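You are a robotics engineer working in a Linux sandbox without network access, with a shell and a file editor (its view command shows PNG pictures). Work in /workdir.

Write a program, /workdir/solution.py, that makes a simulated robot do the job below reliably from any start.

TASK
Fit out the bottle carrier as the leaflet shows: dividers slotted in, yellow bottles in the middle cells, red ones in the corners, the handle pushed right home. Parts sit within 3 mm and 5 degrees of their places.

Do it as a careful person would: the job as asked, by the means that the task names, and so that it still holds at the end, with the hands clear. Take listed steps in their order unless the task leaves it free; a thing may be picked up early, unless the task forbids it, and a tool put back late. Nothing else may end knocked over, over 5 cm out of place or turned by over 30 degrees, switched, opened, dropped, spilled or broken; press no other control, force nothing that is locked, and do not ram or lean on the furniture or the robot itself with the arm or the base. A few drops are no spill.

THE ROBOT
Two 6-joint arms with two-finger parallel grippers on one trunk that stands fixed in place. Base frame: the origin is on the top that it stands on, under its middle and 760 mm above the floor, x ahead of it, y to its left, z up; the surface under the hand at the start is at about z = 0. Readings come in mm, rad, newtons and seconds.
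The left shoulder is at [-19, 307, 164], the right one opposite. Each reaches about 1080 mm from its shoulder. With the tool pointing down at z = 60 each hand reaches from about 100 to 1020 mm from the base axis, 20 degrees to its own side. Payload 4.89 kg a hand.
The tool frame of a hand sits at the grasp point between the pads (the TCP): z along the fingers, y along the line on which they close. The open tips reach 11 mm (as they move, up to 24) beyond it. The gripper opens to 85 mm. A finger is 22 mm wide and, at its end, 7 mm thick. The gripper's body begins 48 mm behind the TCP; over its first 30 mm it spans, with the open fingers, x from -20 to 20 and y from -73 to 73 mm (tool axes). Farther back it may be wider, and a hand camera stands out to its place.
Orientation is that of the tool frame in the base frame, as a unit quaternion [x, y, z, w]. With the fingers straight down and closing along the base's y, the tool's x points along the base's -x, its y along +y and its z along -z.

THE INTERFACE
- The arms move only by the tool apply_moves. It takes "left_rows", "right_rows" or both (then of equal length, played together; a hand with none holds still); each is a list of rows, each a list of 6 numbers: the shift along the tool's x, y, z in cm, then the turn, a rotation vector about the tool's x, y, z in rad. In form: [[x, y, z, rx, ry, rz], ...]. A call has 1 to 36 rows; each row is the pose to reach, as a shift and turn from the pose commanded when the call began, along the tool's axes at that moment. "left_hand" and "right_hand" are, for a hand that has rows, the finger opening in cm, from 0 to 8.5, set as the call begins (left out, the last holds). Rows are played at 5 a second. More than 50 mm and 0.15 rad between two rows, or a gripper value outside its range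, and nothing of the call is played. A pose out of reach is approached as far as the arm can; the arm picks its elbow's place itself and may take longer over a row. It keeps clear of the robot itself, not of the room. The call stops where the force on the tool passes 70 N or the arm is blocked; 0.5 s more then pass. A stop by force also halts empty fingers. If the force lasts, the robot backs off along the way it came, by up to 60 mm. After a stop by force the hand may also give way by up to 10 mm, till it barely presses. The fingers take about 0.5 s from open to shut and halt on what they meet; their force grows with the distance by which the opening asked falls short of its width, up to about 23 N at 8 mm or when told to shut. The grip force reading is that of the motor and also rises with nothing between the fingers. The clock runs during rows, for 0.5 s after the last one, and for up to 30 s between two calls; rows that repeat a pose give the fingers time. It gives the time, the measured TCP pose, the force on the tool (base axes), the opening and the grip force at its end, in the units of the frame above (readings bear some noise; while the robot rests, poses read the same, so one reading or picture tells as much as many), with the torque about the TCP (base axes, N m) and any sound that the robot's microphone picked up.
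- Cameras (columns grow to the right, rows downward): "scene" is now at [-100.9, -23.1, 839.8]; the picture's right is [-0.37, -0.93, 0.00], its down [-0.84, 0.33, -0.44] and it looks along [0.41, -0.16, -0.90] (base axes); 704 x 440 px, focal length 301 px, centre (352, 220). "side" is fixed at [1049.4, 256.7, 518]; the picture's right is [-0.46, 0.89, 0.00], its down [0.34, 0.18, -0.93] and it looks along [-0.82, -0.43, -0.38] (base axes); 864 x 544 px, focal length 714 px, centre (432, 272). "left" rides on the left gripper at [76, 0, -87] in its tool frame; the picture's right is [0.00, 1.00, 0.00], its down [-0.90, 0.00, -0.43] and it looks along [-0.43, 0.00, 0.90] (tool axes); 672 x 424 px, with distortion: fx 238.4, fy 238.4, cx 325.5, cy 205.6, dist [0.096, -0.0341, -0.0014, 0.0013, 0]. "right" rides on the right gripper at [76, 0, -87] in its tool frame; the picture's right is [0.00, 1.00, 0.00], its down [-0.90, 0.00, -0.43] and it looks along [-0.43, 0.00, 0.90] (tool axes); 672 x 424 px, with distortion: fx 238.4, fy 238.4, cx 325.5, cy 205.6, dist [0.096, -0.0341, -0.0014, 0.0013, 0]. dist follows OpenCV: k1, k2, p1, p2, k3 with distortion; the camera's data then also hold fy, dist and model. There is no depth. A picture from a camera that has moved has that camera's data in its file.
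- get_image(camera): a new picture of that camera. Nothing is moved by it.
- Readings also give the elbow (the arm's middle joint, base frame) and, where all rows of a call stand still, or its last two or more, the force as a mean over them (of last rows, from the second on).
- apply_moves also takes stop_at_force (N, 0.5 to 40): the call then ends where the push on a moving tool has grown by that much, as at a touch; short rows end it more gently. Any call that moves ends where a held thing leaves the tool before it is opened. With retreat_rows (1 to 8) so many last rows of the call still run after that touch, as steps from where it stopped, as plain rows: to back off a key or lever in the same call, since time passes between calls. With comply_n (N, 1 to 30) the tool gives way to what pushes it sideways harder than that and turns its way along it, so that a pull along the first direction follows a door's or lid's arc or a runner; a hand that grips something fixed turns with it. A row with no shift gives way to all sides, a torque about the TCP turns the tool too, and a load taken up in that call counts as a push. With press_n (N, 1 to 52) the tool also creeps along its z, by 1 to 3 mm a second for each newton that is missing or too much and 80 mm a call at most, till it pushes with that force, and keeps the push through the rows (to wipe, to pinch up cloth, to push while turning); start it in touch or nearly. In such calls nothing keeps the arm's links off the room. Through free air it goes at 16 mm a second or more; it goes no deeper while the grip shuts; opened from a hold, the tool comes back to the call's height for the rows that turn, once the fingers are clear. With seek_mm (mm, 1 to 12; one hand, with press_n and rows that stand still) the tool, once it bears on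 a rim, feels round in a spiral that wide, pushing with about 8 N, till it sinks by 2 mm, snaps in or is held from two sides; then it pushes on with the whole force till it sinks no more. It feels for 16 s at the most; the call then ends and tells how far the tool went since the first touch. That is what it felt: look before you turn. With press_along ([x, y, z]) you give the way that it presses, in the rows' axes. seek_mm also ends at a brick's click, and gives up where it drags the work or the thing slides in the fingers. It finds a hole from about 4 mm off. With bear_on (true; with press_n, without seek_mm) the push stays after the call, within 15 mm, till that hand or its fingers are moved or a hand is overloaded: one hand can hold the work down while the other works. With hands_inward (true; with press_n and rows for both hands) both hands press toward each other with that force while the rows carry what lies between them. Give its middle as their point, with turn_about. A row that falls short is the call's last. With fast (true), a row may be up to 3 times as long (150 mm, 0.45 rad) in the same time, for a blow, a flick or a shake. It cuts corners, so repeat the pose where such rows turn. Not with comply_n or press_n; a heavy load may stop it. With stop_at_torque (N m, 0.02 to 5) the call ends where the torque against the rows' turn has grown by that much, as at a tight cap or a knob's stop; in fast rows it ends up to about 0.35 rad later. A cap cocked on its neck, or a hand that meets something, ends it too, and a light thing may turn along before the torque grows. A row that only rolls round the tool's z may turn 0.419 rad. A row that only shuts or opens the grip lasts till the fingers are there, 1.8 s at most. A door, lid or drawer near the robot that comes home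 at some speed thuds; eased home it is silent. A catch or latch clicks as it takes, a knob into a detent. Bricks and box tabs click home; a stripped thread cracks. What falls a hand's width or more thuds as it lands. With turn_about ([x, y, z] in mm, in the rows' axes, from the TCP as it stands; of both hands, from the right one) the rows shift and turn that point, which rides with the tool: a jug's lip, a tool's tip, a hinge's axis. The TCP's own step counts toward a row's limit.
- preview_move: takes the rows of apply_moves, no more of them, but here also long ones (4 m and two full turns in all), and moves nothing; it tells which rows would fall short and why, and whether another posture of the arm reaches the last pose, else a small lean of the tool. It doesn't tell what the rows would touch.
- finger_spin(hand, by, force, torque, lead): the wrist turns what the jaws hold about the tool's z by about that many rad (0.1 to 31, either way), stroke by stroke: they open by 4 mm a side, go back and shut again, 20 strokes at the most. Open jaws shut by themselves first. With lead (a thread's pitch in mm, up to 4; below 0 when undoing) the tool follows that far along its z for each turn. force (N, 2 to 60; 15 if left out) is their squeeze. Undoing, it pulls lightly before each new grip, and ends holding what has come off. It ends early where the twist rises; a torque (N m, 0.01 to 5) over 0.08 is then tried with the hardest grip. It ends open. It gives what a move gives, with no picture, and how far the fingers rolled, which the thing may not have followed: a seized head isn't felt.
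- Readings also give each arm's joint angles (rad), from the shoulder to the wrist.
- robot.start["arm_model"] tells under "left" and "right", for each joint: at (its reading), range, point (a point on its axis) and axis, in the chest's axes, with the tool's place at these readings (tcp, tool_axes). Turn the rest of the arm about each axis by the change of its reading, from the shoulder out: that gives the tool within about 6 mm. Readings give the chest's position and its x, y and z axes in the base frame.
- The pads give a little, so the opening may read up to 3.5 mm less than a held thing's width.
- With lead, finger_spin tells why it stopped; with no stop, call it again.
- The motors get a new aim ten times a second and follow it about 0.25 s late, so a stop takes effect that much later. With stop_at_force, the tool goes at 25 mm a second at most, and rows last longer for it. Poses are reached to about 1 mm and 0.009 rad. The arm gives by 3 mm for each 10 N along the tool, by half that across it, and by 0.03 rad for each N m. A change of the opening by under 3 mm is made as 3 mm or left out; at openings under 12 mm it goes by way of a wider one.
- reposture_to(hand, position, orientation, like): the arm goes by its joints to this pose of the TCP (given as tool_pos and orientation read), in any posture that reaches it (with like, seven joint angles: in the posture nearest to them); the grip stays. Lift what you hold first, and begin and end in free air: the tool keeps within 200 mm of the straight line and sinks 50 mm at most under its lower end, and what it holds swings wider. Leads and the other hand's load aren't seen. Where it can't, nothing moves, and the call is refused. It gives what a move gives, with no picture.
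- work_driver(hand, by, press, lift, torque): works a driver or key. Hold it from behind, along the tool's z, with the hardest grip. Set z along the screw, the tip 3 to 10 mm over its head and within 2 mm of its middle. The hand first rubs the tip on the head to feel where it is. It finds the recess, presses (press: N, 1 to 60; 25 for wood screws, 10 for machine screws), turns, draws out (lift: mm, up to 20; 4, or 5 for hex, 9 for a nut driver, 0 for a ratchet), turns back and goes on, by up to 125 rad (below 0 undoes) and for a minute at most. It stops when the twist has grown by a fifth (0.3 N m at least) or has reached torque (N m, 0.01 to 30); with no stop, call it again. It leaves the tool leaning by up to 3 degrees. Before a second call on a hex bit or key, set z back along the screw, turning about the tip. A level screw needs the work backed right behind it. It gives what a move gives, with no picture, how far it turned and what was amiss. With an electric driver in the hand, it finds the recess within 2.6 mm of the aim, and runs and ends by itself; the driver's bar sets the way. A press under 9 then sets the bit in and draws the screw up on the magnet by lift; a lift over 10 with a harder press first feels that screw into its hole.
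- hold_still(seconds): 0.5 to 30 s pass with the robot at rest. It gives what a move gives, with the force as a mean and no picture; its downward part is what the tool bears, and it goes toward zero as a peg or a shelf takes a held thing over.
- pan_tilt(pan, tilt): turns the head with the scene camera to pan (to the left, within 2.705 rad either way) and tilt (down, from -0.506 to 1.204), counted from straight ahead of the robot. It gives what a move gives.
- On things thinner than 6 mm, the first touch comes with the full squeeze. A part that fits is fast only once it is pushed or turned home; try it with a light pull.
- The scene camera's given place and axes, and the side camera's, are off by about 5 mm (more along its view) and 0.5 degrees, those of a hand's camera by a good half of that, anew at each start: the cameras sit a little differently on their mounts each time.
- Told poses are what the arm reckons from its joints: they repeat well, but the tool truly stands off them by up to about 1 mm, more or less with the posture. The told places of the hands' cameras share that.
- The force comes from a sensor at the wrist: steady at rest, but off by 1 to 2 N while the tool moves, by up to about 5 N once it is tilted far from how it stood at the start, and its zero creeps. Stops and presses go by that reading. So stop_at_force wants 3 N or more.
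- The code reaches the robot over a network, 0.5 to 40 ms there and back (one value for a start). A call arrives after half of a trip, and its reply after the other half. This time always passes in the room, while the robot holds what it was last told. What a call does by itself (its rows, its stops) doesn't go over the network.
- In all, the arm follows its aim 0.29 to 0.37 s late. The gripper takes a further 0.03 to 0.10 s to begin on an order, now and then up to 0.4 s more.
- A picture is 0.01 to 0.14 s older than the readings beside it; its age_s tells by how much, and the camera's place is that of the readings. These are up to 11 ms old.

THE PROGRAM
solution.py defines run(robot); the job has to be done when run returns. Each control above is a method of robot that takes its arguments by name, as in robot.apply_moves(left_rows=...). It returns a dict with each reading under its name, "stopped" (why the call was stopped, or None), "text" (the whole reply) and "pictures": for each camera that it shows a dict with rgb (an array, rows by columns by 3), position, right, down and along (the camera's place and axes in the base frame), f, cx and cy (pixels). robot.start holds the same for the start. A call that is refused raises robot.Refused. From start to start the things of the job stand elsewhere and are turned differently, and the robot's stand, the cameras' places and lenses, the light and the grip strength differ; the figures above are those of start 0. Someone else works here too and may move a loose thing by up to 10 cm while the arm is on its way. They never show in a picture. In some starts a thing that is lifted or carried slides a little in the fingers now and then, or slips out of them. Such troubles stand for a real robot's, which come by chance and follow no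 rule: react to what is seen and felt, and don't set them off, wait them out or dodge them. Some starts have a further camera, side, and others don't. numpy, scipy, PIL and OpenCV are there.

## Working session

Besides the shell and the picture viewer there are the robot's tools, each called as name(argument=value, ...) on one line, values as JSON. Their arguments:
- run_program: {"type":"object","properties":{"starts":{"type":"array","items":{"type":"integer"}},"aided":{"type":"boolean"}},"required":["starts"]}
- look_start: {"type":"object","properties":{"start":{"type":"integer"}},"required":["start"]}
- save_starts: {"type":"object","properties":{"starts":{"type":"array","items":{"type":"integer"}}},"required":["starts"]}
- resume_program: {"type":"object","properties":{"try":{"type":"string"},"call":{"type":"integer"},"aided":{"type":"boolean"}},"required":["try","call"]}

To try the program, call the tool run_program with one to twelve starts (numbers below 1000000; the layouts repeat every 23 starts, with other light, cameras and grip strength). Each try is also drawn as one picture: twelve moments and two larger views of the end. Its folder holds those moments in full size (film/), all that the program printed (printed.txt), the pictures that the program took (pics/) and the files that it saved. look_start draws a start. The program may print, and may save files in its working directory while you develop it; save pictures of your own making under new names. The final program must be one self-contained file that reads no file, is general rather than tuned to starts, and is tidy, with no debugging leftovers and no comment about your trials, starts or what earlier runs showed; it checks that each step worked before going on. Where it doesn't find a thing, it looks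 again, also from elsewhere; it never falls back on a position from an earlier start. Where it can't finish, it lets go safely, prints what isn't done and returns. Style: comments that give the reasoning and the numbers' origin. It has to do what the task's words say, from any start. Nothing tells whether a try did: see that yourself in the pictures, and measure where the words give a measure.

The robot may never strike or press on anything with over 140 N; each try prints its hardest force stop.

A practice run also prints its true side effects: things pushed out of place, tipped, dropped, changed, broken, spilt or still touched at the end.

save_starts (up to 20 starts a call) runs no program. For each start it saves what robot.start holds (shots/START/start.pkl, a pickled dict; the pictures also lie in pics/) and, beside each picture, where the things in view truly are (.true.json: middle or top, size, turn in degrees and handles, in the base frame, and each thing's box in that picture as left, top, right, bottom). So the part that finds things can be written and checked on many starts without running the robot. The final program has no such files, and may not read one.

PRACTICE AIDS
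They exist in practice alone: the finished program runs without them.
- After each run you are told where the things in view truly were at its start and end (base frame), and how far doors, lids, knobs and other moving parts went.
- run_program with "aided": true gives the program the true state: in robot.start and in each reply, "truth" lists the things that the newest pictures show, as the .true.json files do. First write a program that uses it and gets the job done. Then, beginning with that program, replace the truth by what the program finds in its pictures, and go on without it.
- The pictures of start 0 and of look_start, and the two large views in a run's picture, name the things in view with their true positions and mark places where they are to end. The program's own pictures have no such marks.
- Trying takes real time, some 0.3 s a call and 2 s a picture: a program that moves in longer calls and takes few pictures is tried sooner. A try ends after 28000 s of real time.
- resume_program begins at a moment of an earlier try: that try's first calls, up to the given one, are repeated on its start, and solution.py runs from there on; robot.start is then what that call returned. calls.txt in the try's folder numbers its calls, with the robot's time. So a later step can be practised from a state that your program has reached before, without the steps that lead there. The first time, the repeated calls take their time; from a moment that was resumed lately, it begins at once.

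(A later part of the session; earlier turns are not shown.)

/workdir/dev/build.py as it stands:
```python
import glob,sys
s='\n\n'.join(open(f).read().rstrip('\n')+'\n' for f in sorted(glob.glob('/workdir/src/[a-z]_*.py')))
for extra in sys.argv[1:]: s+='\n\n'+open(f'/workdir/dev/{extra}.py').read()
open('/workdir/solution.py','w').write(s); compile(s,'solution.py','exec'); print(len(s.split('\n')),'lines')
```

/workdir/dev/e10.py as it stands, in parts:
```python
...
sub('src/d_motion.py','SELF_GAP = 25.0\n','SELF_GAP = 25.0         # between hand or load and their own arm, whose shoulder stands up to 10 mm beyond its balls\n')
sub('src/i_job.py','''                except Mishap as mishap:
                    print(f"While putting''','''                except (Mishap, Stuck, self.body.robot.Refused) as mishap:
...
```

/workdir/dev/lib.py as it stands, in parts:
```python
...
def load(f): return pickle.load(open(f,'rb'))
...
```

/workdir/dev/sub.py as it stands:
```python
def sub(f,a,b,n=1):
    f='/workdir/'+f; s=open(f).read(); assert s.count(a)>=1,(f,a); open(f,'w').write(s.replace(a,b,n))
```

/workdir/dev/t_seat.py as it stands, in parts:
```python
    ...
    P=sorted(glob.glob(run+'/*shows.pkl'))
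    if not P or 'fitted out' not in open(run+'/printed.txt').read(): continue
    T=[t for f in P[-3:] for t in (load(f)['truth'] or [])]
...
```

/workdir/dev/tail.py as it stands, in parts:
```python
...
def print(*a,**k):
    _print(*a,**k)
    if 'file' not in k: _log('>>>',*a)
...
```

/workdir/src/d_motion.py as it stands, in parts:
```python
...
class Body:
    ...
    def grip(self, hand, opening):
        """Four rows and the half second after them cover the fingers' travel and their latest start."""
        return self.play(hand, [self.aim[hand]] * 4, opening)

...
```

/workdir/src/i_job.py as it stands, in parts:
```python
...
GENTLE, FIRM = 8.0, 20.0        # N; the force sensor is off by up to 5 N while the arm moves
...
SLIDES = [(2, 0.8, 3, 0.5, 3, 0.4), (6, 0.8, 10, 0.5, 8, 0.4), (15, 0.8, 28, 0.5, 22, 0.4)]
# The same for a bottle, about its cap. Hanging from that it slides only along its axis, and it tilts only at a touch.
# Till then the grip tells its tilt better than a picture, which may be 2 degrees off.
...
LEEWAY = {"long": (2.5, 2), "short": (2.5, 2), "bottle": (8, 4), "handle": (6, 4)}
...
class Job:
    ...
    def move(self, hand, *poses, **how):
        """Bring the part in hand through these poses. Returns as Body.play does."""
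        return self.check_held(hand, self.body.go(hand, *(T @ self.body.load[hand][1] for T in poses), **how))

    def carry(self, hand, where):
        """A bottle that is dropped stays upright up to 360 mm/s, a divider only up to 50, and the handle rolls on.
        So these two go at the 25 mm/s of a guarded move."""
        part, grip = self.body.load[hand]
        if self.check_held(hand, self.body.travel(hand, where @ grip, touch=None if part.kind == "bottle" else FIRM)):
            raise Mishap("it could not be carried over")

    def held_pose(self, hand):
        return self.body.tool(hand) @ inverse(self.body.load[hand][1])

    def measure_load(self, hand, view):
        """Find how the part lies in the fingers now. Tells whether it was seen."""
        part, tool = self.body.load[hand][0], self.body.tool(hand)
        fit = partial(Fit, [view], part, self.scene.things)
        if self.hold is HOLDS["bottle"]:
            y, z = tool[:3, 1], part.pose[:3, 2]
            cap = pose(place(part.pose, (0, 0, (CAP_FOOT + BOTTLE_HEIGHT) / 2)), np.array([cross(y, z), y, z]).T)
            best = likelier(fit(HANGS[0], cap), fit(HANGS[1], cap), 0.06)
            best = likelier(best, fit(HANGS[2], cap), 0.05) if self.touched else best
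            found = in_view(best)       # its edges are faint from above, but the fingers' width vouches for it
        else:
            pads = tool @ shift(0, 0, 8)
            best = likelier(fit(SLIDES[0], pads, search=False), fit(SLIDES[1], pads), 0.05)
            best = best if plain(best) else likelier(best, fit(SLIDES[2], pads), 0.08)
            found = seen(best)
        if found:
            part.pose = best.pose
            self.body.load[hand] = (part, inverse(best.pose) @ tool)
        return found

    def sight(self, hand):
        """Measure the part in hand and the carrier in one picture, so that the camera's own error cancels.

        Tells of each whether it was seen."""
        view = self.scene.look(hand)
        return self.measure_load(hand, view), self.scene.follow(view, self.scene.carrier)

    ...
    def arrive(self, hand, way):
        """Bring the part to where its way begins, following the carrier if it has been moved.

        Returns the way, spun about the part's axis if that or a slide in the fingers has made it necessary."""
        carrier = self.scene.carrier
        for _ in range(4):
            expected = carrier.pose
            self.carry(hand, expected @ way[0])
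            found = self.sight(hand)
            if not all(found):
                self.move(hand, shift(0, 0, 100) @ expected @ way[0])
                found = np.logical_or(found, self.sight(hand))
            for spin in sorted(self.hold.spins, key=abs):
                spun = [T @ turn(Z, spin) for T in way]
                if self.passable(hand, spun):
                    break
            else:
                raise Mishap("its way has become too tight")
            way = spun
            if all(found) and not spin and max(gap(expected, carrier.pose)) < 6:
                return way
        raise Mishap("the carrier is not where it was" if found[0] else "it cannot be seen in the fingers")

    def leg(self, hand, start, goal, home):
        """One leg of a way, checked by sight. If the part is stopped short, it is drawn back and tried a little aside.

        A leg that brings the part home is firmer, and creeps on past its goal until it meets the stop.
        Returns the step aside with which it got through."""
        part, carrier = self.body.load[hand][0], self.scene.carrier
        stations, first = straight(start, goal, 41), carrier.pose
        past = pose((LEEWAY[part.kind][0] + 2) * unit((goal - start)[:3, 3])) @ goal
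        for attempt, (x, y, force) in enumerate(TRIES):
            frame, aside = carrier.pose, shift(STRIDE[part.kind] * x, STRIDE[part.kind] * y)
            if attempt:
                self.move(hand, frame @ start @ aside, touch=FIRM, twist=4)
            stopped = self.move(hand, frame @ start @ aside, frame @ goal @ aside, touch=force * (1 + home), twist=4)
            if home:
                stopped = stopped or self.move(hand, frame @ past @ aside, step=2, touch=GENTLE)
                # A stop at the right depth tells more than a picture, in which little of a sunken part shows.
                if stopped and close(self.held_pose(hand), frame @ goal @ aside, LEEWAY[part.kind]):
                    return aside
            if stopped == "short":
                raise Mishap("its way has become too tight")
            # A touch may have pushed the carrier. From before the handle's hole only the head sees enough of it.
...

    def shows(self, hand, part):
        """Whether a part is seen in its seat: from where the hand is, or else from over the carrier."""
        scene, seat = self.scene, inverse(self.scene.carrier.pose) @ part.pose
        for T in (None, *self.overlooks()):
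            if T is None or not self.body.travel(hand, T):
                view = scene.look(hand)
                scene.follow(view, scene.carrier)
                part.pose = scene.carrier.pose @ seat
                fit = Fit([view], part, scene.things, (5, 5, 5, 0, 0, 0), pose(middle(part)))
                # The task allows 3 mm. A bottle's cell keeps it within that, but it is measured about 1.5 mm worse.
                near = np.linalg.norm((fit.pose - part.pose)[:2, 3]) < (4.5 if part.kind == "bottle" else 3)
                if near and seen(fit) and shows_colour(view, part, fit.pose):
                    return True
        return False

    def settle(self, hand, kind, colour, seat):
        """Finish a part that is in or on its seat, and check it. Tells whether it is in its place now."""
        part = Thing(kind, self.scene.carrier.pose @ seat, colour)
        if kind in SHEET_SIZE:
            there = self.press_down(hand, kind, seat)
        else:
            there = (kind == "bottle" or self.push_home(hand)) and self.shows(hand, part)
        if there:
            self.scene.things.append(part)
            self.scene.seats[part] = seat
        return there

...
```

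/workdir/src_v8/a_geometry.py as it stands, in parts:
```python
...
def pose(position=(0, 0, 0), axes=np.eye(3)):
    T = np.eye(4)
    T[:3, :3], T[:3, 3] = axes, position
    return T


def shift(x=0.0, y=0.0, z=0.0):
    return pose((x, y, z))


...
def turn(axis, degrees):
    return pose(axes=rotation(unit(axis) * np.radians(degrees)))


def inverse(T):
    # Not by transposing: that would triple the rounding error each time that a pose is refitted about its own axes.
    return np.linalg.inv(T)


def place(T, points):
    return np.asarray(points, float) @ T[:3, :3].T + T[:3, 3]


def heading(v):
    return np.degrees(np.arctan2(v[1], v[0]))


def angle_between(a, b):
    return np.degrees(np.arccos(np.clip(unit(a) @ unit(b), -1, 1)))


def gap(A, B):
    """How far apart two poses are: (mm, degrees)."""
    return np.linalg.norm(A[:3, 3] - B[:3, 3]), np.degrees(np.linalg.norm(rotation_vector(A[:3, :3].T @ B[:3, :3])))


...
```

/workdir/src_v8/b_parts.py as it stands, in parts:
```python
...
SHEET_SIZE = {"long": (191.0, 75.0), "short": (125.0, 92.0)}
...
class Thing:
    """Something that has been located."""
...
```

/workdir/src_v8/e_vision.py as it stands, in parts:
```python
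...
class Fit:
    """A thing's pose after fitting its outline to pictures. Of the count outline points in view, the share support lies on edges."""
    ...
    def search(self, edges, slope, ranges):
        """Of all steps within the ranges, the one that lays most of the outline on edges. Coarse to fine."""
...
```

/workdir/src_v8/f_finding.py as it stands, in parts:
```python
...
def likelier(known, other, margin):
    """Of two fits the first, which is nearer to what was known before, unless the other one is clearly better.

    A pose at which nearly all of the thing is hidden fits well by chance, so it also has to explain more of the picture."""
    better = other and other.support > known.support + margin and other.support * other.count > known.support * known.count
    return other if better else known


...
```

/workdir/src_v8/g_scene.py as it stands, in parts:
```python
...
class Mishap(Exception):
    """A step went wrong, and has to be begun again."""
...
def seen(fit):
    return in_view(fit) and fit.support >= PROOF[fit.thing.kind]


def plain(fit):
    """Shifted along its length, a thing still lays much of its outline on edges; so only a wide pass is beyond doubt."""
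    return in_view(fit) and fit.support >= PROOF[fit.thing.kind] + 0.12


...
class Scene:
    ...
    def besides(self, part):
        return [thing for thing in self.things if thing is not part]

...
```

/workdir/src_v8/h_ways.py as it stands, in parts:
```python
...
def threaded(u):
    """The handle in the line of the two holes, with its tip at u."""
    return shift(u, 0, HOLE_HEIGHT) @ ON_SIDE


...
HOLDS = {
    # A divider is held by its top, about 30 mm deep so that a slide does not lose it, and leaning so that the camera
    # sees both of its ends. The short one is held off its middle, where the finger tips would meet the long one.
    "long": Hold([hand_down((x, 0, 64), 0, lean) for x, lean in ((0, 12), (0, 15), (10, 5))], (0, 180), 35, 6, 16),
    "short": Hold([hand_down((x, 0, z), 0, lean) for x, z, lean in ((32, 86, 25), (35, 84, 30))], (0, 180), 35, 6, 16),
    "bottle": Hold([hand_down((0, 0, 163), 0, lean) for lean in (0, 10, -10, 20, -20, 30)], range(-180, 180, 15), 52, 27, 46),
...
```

```bash
cd /workdir; cat dev/resume.py; ls dev | head -150; grep -n "PIC 08[0-4]" runs/047_start214/log.txt; grep -n "get_image" runs/047_start214/calls.txt | sed -n 80,86p; head -3 runs/047_start214/calls.txt
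```

```text
"""python resume.py RUN PIC script : builds solution.py = src + tail + state of that picture + dev/script.py (defines trial(job))."""
import sys,glob,pickle,base64,subprocess,numpy as np
run,pic,script=sys.argv[1],int(sys.argv[2]),sys.argv[3]
P=[pickle.load(open(f,'rb')) for f in sorted(glob.glob(f'/workdir/runs/{run}/[0-9]*.pkl'))[:pic]]
p=P[-1]; mounts={q['camera']:q['mount'].tolist() for q in P}
n=int(run.split('start')[1]); st=pickle.load(open(f'/workdir/shots/{n%23}/start.pkl','rb'))
state=dict(mounts=mounts,things=[(k,T.tolist(),c,s) for k,T,c,s in p['things']],load={h:(i,G.tolist()) for h,(i,G) in p['load'].items()},now=p['now'],arm_model=st['arm_model'])
state['now']={k:v for k,v in state['now'].items() if k!='text'}
open('/workdir/dev/state.py','w').write(f'''_STATE={state!r}
def _run(robot):
    robot.start={{**_STATE['now'],'arm_model':_STATE['arm_model']}}
    job=Job(robot); s=job.scene; s.things.clear()
    for k,T,c,seated in _STATE['things']:
        t=Thing(k.replace('mast','fixtures'),np.array(T),c); s.things.append(t)
        if k=='carrier': s.carrier=t
        if seated: s.seats[t]=inverse(s.carrier.pose)@t.pose
    s.mounts.update({{k:np.array(v) for k,v in _STATE['mounts'].items()}})
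    for h,(i,G) in _STATE['load'].items(): job.body.load[h]=(s.things[i],np.array(G)); job.origin=s.things[i].pose; job.hold=HOLDS[s.things[i].kind]
    trial(job)
''')
subprocess.run(['python','/workdir/dev/build.py','tail','state',script])
calls=[l.split() for l in open(f'/workdir/runs/{run}/calls.txt') if 'get_image' in l]; print('try',run,'call',calls[pic-1+len(calls)-len(glob.glob(f"/workdir/runs/{run}/[0-9]*.pkl"))][0])
base0.py
bh.pkl
bh2.pkl
bh3.pkl
brief.sh
build.py
dbg.py
e.py
e1.py
e10.py
e2.py
e3.py
e4.py
e5.py
e6.py
e7.py
e8.py
e9.py
exp1.py
exp2.py
exp3.py
f1.txt
f2.txt
fake.py
fakerun.py
geo.py
lg.sh
lib.py
m.png
m2.png
q.py
reach.py
resume.py
show.py
state.py
sub.py
survey.py
t_229.py
t_229b.py
t_a.py
t_b2.py
t_b3.py
t_b4.py
t_b5.py
t_b6.py
t_bh.py
t_bot.py
t_c.py
t_cal.py
t_cal2.py
t_cal3.py
t_cal4.py
t_car.py
t_deep.py
t_dims.py
t_disc.py
t_fall.py
t_fall2.py
t_far.py
t_find.py
t_h.py
t_hand.py
t_head.py
t_hh.py
t_hl.py
t_k.py
t_lean.py
t_lie.py
t_lie2.py
t_marg.py
t_mask.py
t_mk.py
t_out.py
t_pic.py
t_post.py
t_prof.py
t_res.py
t_ring.py
t_rod.py
t_seat.py
t_self.py
t_self2.py
t_self3.py
t_sh.py
t_sl.py
t_strip.py
t_sup.py
t_thr.py
t_tilt.py
t_tol.py
t_tol2.py
t_tol3.py
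t_tries.py
t_x.py
t_x2.py
t_yaw.py
tail.py
truth.py
v.py
v2.py
v3.py
v4.py
x_bias.py
x_div.py
x_drop.py
x_flat.py
x_fore.py
x_go.py
x_h.py
x_look.py
x_reach.py
x_short.py
605:PIC 080_sight right sight<leg<advance cpu 44
613:PIC 081_push_home right push_home<settle<_step cpu 45
615:PIC 082_push_home right push_home<settle<_step cpu 45
627:PIC 083_sight right sight<leg<advance cpu 46
633:PIC 084_sight right sight<leg<advance cpu 46
241:241 645.0 s get_image
245:245 652.7 s get_image
247:247 656.6 s get_image
252:252 673.0 s get_image
254:254 675.5 s get_image
257:257 679.3 s get_image
260:260 683.2 s get_image
1 1.5 s apply_moves
2 3.2 s apply_moves
3 6.3 s apply_moves
```

```bash
cd /workdir/dev; cat > x_push.py <<'E'
def trial(job):
    hand='right'; job.hold=HOLDS['threaded handle']; car=job.scene.carrier
    held=inverse(car.pose)@job.held_pose(hand)
    spin=inverse(threaded(0))[:3,:3]@held[:3,:3]
    a=heading(spin[:,0]); print('spin',a)
    way=[threaded(u)@turn(Z,a) for u in (-81,-106)]
    for force,aside in ((9,(8,0)),(12,(8,0)),(9,(0,0))):
        f=car.pose; s=shift(*aside)
        job.move(hand,f@way[0]@s,touch=FIRM,twist=4)
        r=job.move(hand,f@way[0]@s,f@way[1]@s,touch=force,twist=4)
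        job.sight(hand)
        print(force,aside,r,'carrier moved',np.round(gap(f,car.pose),1),'tip',place(inverse(car.pose),job.held_pose(hand)[:3,3]).round(1))
        job.move(hand,car.pose@way[0],touch=FIRM,twist=4)
E
python resume.py 047_start214 83 x_push
```

```text
2028 lines
try 047_start214 call 252
```

resume_program(try="047_start214", call=252, aided=true)

```text
start 214: the program ran to its end; ended at 690 s after 12 calls; force stops 0; side effects: carrier handle is still touched; picture: runs/048_start214/film.png
truly, at the start (base frame, mm): long divider middle [391.0, 151.0, 52.0], turned -90.0 degrees; short divider middle [268.0, 162.0, 60.0], turned 0.0 degrees; short divider middle [267.0, 72.0, 60.0], turned 0.0 degrees; carrier handle middle [164.0, 151.0, 31.0], turned 180.0 degrees; small red bottle middle [319.0, -408.0, 97.0], turned -107.0 degrees; small yellow bottle middle [319.0, -496.0, 97.0], turned -90.0 degrees; small red bottle middle [309.0, -291.0, 97.0], turned 170.0 degrees; small red bottle middle [225.0, -497.0, 97.0], turned -107.0 degrees; small yellow bottle middle [224.0, -321.0, 97.0], turned -90.0 degrees; small red bottle middle [225.0, -409.0, 97.0], turned -73.0 degrees; bottle board middle [272.0, -408.0, 7.0], turned -90.0 degrees; bottle carrier leaflet middle [551.0, -459.0, 133.0], turned -91.0 degrees; bottle carrier middle [225.0, -117.0, 110.0], turned -90.0 degrees; glass middle [600.0, 77.0, 45.0], turned 179.0 degrees; divider board middle [286.0, 152.0, 19.0], turned -90.0 degrees
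truly, at the end (base frame, mm): long divider middle [225.0, -112.0, 46.0], turned -90.0 degrees; short divider middle [226.0, -145.0, 54.0], turned 0.0 degrees; short divider middle [225.0, -79.0, 54.0], turned 0.0 degrees; carrier handle middle [225.0, -151.0, 200.0], turned -179.0 degrees; small red bottle middle [193.0, -177.0, 91.0], turned -61.0 degrees; small yellow bottle middle [193.0, -112.0, 91.0], turned -15.0 degrees; small red bottle middle [258.0, -178.0, 91.0], turned -156.0 degrees; small red bottle middle [192.0, -46.0, 91.0], turned 179.0 degrees; small yellow bottle middle [258.0, -113.0, 91.0], turned -44.0 degrees; small red bottle middle [258.0, -46.0, 91.0], turned -115.0 degrees; bottle carrier middle [225.0, -112.0, 110.0], turned -90.0 degrees; divider board middle [286.0, 152.0, 19.0], turned -90.0 degrees; bottle board middle [272.0, -408.0, 7.0], turned -90.0 degrees; glass middle [600.0, 77.0, 45.0], turned 179.0 degrees
spin -0.24309786758391663
9 (8, 0) touched carrier moved [0.9 0.1] tip [-93.9   0.2 189.4]
12 (8, 0) touched carrier moved [3.5 0.1] tip [-92.    0.  190.8]
9 (0, 0) None carrier moved [0.3 0.1] tip [-104.8    0.4  199.5]
```

```bash
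cd /workdir/dev; cat > e11.py <<'E'
from sub import sub
F='src/i_job.py'
sub(F,'''    def shows(self, hand, part):
        """Whether a part is seen in its seat: from where the hand is, or else from over the carrier."""
        scene, seat = self.scene, inverse(self.scene.carrier.pose) @ part.pose
''','''    def shows(self, hand, part, seat):
        """Whether a part is seen in its seat: from where the hand is, or else from over the carrier."""
        scene = self.scene
''')
sub(F,"and self.shows(hand, part)","and self.shows(hand, part, seat)")
sub(F,'''        past = pose((LEEWAY''','''        snug = 3 * (self.hold is HOLDS["threaded handle"])      # N more: the second hole alone takes up to 6
        past = pose((LEEWAY''')
sub(F,"touch=force * (1 + home), twist=4)","touch=2 * force if home else force + snug, twist=4)")
sub(F,'''# The same for a bottle, about''','''# A divider that slides down onto its clips is dragged further still, up to the finger tips' rim. That is too wide
# for one search, so it is sought round each of these.
DRAGS = [shift(x, 0, z) @ turn(Y, pitch) for x in range(-24, 25, 12) for z in (0, 16, 32) for pitch in (-15, 0, 15)]
# The same for a bottle, about''')
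sub(F,'''            found = seen(best)
''','''            if part.kind in SHEET_SIZE and not plain(best):
                dragged = [Thing(part.kind, pads @ T @ inverse(pads) @ part.pose) for T in DRAGS]
                fits = [Fit([view], thing, self.scene.besides(part), SLIDES[1], pads) for thing in dragged]
                best = likelier(best, max(fits, key=lambda some: some.support * some.count), 0.17)
            found = seen(best)
''')
sub(F,'''            for spin in sorted(self.hold.spins, key=abs):
''','''            part, grip = self.body.load[hand]
            if part.kind in SHEET_SIZE and grip[2, 3] > SHEET_SIZE[part.kind][1] + 10:      # under 14 mm of it are held
                raise Mishap("it has slid almost out of the fingers")
            for spin in sorted(self.hold.spins, key=abs):
''')
E
python e11.py; sed -n 1,22p ../src/i_job.py; python build.py; python fakerun.py 0 6 7 8
```

```text
# ------------------------------------------------------------------ the job

ATTEMPTS = 12
GENTLE, FIRM = 8.0, 20.0        # N; the force sensor is off by up to 5 N while the arm moves
# How far a part may lie otherwise in the fingers, along and about the tool's axes: if it has not slid, if it has,
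# and if it has slid far. The flat pads fix three of the six.
SLIDES = [(2, 0.8, 3, 0.5, 3, 0.4), (6, 0.8, 10, 0.5, 8, 0.4), (15, 0.8, 28, 0.5, 22, 0.4)]
# A divider that slides down onto its clips is dragged further still, up to the finger tips' rim. That is too wide
# for one search, so it is sought round each of these.
DRAGS = [shift(x, 0, z) @ turn(Y, pitch) for x in range(-24, 25, 12) for z in (0, 16, 32) for pitch in (-15, 0, 15)]
# The same for a bottle, about its cap. Hanging from that it slides only along its axis, and it tilts only at a touch.
# Till then the grip tells its tilt better than a picture, which may be 2 degrees off.
HANGS = [(1.5, 1.5, 4, 0, 0, 0), (1.5, 1.5, 25, 0, 0, 0), (1.5, 1.5, 25, 0, 9, 0)]
# The width of a part's opening beyond its own, which is the stride of a search for it, and how far off (mm, degrees)
# the part may be measured though it is where it should be. Along their axes turned parts are measured badly.
STRIDE = {"long": 1.0, "short": 1.0, "bottle": 2.0, "handle": 4.0}
LEEWAY = {"long": (2.5, 2), "short": (2.5, 2), "bottle": (8, 4), "handle": (6, 4)}
# The tries at one leg of a way: strides aside along the part's x and y, and the force at which it stops. A divider
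# whose corner lands on a wall turns in the fingers from about 6 N on.
TRIES = [(0, 0, 6), (-1, 0, 6), (1, 0, 6), (0, 1, 7), (0, -1, 7), (-2, 0, 7), (2, 0, 7), (0, 0, 12)]


1937 lines
0 t 575 calls 155 cpu 13 lL11/12 sL9/30 sL9/30 bR11/20 bR12/0 bR12/0 bR12/0 bR10/20 bR10/10 hR3/8 hR12/0 The carrier is fitted out. | 
6 t 608 calls 166 cpu 16 lL10/12 sL9/30 sL9/30 bR10/20 bR12/0 bR12/0 bR11/20 bR11/10 bR0/37 bR12/0 hL3/13 hL12/0 The carrier is fitted out. | 
7 t 573 calls 154 cpu 13 lL11/12 sL9/30 sL9/30 bR11/20 bR12/0 bR12/0 bR12/0 bR9/20 bR10/20 hR3/0 hR12/0 The carrier is fitted out. | 
8 t 576 calls 156 cpu 11 lL10/5 sL9/30 sL9/30 bR12/0 bR12/0 bR12/0 bR12/0 bR12/0 bR8/30 hL6/13 hL12/0 The carrier is fitted out. | 
```

```bash
cd /workdir/dev; cat > t_grips.py <<'E'
from lib import *
import re
rows=[]
for d in sorted(glob.glob('/workdir/runs/0[234]*_start*/')):
    fs=sorted(glob.glob(d+'[0-9]*.pkl'))
    worst={}
    for f in fs:
        if not re.search('sight|set_down',f): continue
        try: p=pickle.load(open(f,'rb'))
        except Exception: continue
        for h,(i,G) in p.get('load',{}).items():
            k=p['things'][i][0]
            if k in SHEET_SIZE:
                over_=G[2,3]-SHEET_SIZE[k][1]
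                lean=angle_between(G[:3,2],-Z)
                if over_>0 and lean<44: worst.setdefault(k,[]).append((f.split('/')[-1][:3],round(over_),round(G[0,3]),round(lean)))
    if worst: print(d.split('/')[-2],{k:(v[0],max(v,key=lambda r:r[1]),len(v)) for k,v in worst.items()},open(d+'printed.txt').read().replace('\n',' | ')[:200])
E
timeout 550 python t_grips.py
```

```text
022_start21 {'short': (('020', 5, 25, 25), ('020', 5, 25, 25), 7)} The yellow bottle: it is not where it was. Looking again. | The yellow bottle: it is not where it was. Looking again. | The yellow bottle: it is not where it was. Looking again. | The yellow bottle: i
022_start30 {'long': (('016', 6, 1, 14), ('016', 6, 1, 14), 3), 'short': (('021', 5, 25, 25), ('022', 6, 25, 25), 8)} The carrier is fitted out. | 
022_start4 {'long': (('015', 5, 0, 14), ('016', 6, 0, 14), 3), 'short': (('020', 5, 25, 25), ('022', 6, 25, 26), 8)} The carrier is fitted out. | 
022_start5 {'short': (('020', 5, 25, 25), ('024', 9, 26, 26), 9)} The carrier is fitted out. | 
022_start6 {'short': (('020', 5, -25, 25), ('022', 9, -26, 28), 7)} The short divider: it slipped from the fingers. Looking again. | The short divider: it was not found. Looking again. | The short divider: it was not found. Looking again. | The short divider: it was n
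022_start8 {'short': (('020', 5, 25, 25), ('021', 11, 27, 29), 8)} The carrier is fitted out. | 
029_start6 {'short': (('012', 5, -25, 25), ('012', 5, -25, 25), 4)} step done 0 | 
030_start59 {'short': (('021', 5, 25, 25), ('026', 8, 26, 29), 12)} The short divider: it slipped from the fingers. Looking again. | The short divider: the fingers did not close on it. Looking again. | The handle: it is not in its place. Looking again. | The carrier i
030_start64 {'short': (('020', 5, -25, 25), ('021', 6, -25, 25), 8)} The red bottle: the carrier is not where it was. Looking again. | The handle: it is not in its place. Looking again. | The handle: it was not found. Looking again. | The handle: it was not found. Look
031_start69 {'short': (('020', 5, 25, 25), ('020', 5, 25, 25), 8)} The carrier is fitted out. | 
031_start73 {'short': (('020', 5, 25, 25), ('023', 6, 25, 25), 8)} The carrier is fitted out. | 
031_start75 {'short': (('020', 5, -25, 25), ('022', 6, -25, 25), 8)} The red bottle: there is no room to stand it up. Looking again. | The red bottle: the fingers met something on their way down. Looking again. | The red bottle: the fingers met something on their way d
031_start76 {'short': (('020', 5, 25, 25), ('022', 6, 25, 25), 8)} The carrier is fitted out. | 
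031_start83 {'short': (('020', 5, -25, 25), ('021', 6, -25, 25), 10)} The carrier is fitted out. | 
031_start88 {'short': (('027', 5, -25, 25), ('029', 7, -25, 25), 8)} The short divider: it slipped from the fingers. Looking again. | The carrier is fitted out. | 
031_start90 {'short': (('020', 5, 25, 25), ('022', 6, 24, 25), 8)} The carrier is fitted out. | 
036_start100 {'short': (('020', 5, 25, 25), ('024', 7, 25, 24), 9)} The yellow bottle: it slipped from the fingers. Looking again. | The carrier is fitted out. | 
036_start101 {'long': (('015', 5, 0, 14), ('015', 5, 0, 14), 3), 'short': (('020', 5, 25, 25), ('028', 6, 25, 25), 8)} The handle: it is not in its place. Looking again. | The carrier is fitted out. | 
036_start107 {'short': (('020', 5, 25, 25), ('021', 10, 27, 28), 8)} The handle: it did not go into its opening. Looking again. | The carrier is fitted out. | 
036_start113 {'short': (('020', 5, 25, 25), ('020', 5, 25, 25), 7)} The carrier is fitted out. | 
036_start121 {'short': (('026', 5, -25, 25), ('026', 5, -25, 25), 8)} The short divider: it is not where it was. Looking again. | The carrier is fitted out. | 
036_start153 {'short': (('020', 5, 25, 25), ('021', 6, 25, 24), 8)} The carrier is fitted out. | 
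036_start75 {'short': (('020', 5, -25, 25), ('020', 5, -25, 25), 8)} The carrier is fitted out. | 
036_start84 {'short': (('021', 5, 25, 25), ('021', 5, 25, 25), 10)} The handle: it is not in its place. Looking again. | The carrier is fitted out. | 
038_start104 {'short': (('033', 5, -25, 25), ('036', 7, -24, 25), 4)} The short divider: it slipped from the fingers. Looking again. | The short divider: it is not where it was. Looking again. | The short divider: there is no room to take it and bring it to its place. L
038_start111 {'short': (('020', 5, -25, 25), ('020', 5, -25, 25), 9)} The carrier is fitted out. | 
038_start114 {'long': (('017', 0, 1, 15), ('017', 0, 1, 15), 1), 'short': (('020', 5, 25, 25), ('029', 9, 26, 28), 9)} The carrier is fitted out. | 
038_start130 {'short': (('020', 5, 25, 25), ('020', 5, 25, 25), 10)} The red bottle: it slipped from the fingers. Looking again. | The carrier is fitted out. | 
038_start44 {'short': (('020', 5, 25, 25), ('027', 6, 25, 25), 7)} The carrier is fitted out. | 
038_start47 {'long': (('017', 0, 1, 16), ('017', 0, 1, 16), 1), 'short': (('020', 5, 25, 25), ('022', 6, 25, 24), 8)} The carrier is fitted out. | 
038_start85 {'short': (('020', 5, 25, 25), ('021', 6, 25, 25), 8)} The carrier is fitted out. | 
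038_start98 {'long': (('068', 4, -1, 10), ('070', 5, -1, 11), 3), 'short': (('080', 5, -25, 25), ('121', 9, -24, 28), 34)} The long divider: the carrier has been moved. Looking again. | The long divider: it has been moved. Looking again. | The long divider: it has been moved. Looking again. | The long divider: it has been
042_start102 {'short': (('027', 9, 32, 30), ('027', 9, 32, 30), 3)} The yellow bottle: it cannot be seen in the fingers. Looking again. | The yellow bottle: it cannot be seen in the fingers. Looking again. | The yellow bottle: it did not go into its opening. Looking a
```

```bash
cd /workdir/dev; python build.py; cp -r ../src ../src_v9; cp ../solution.py ../solution_v9.py
```

```text
1937 lines
```

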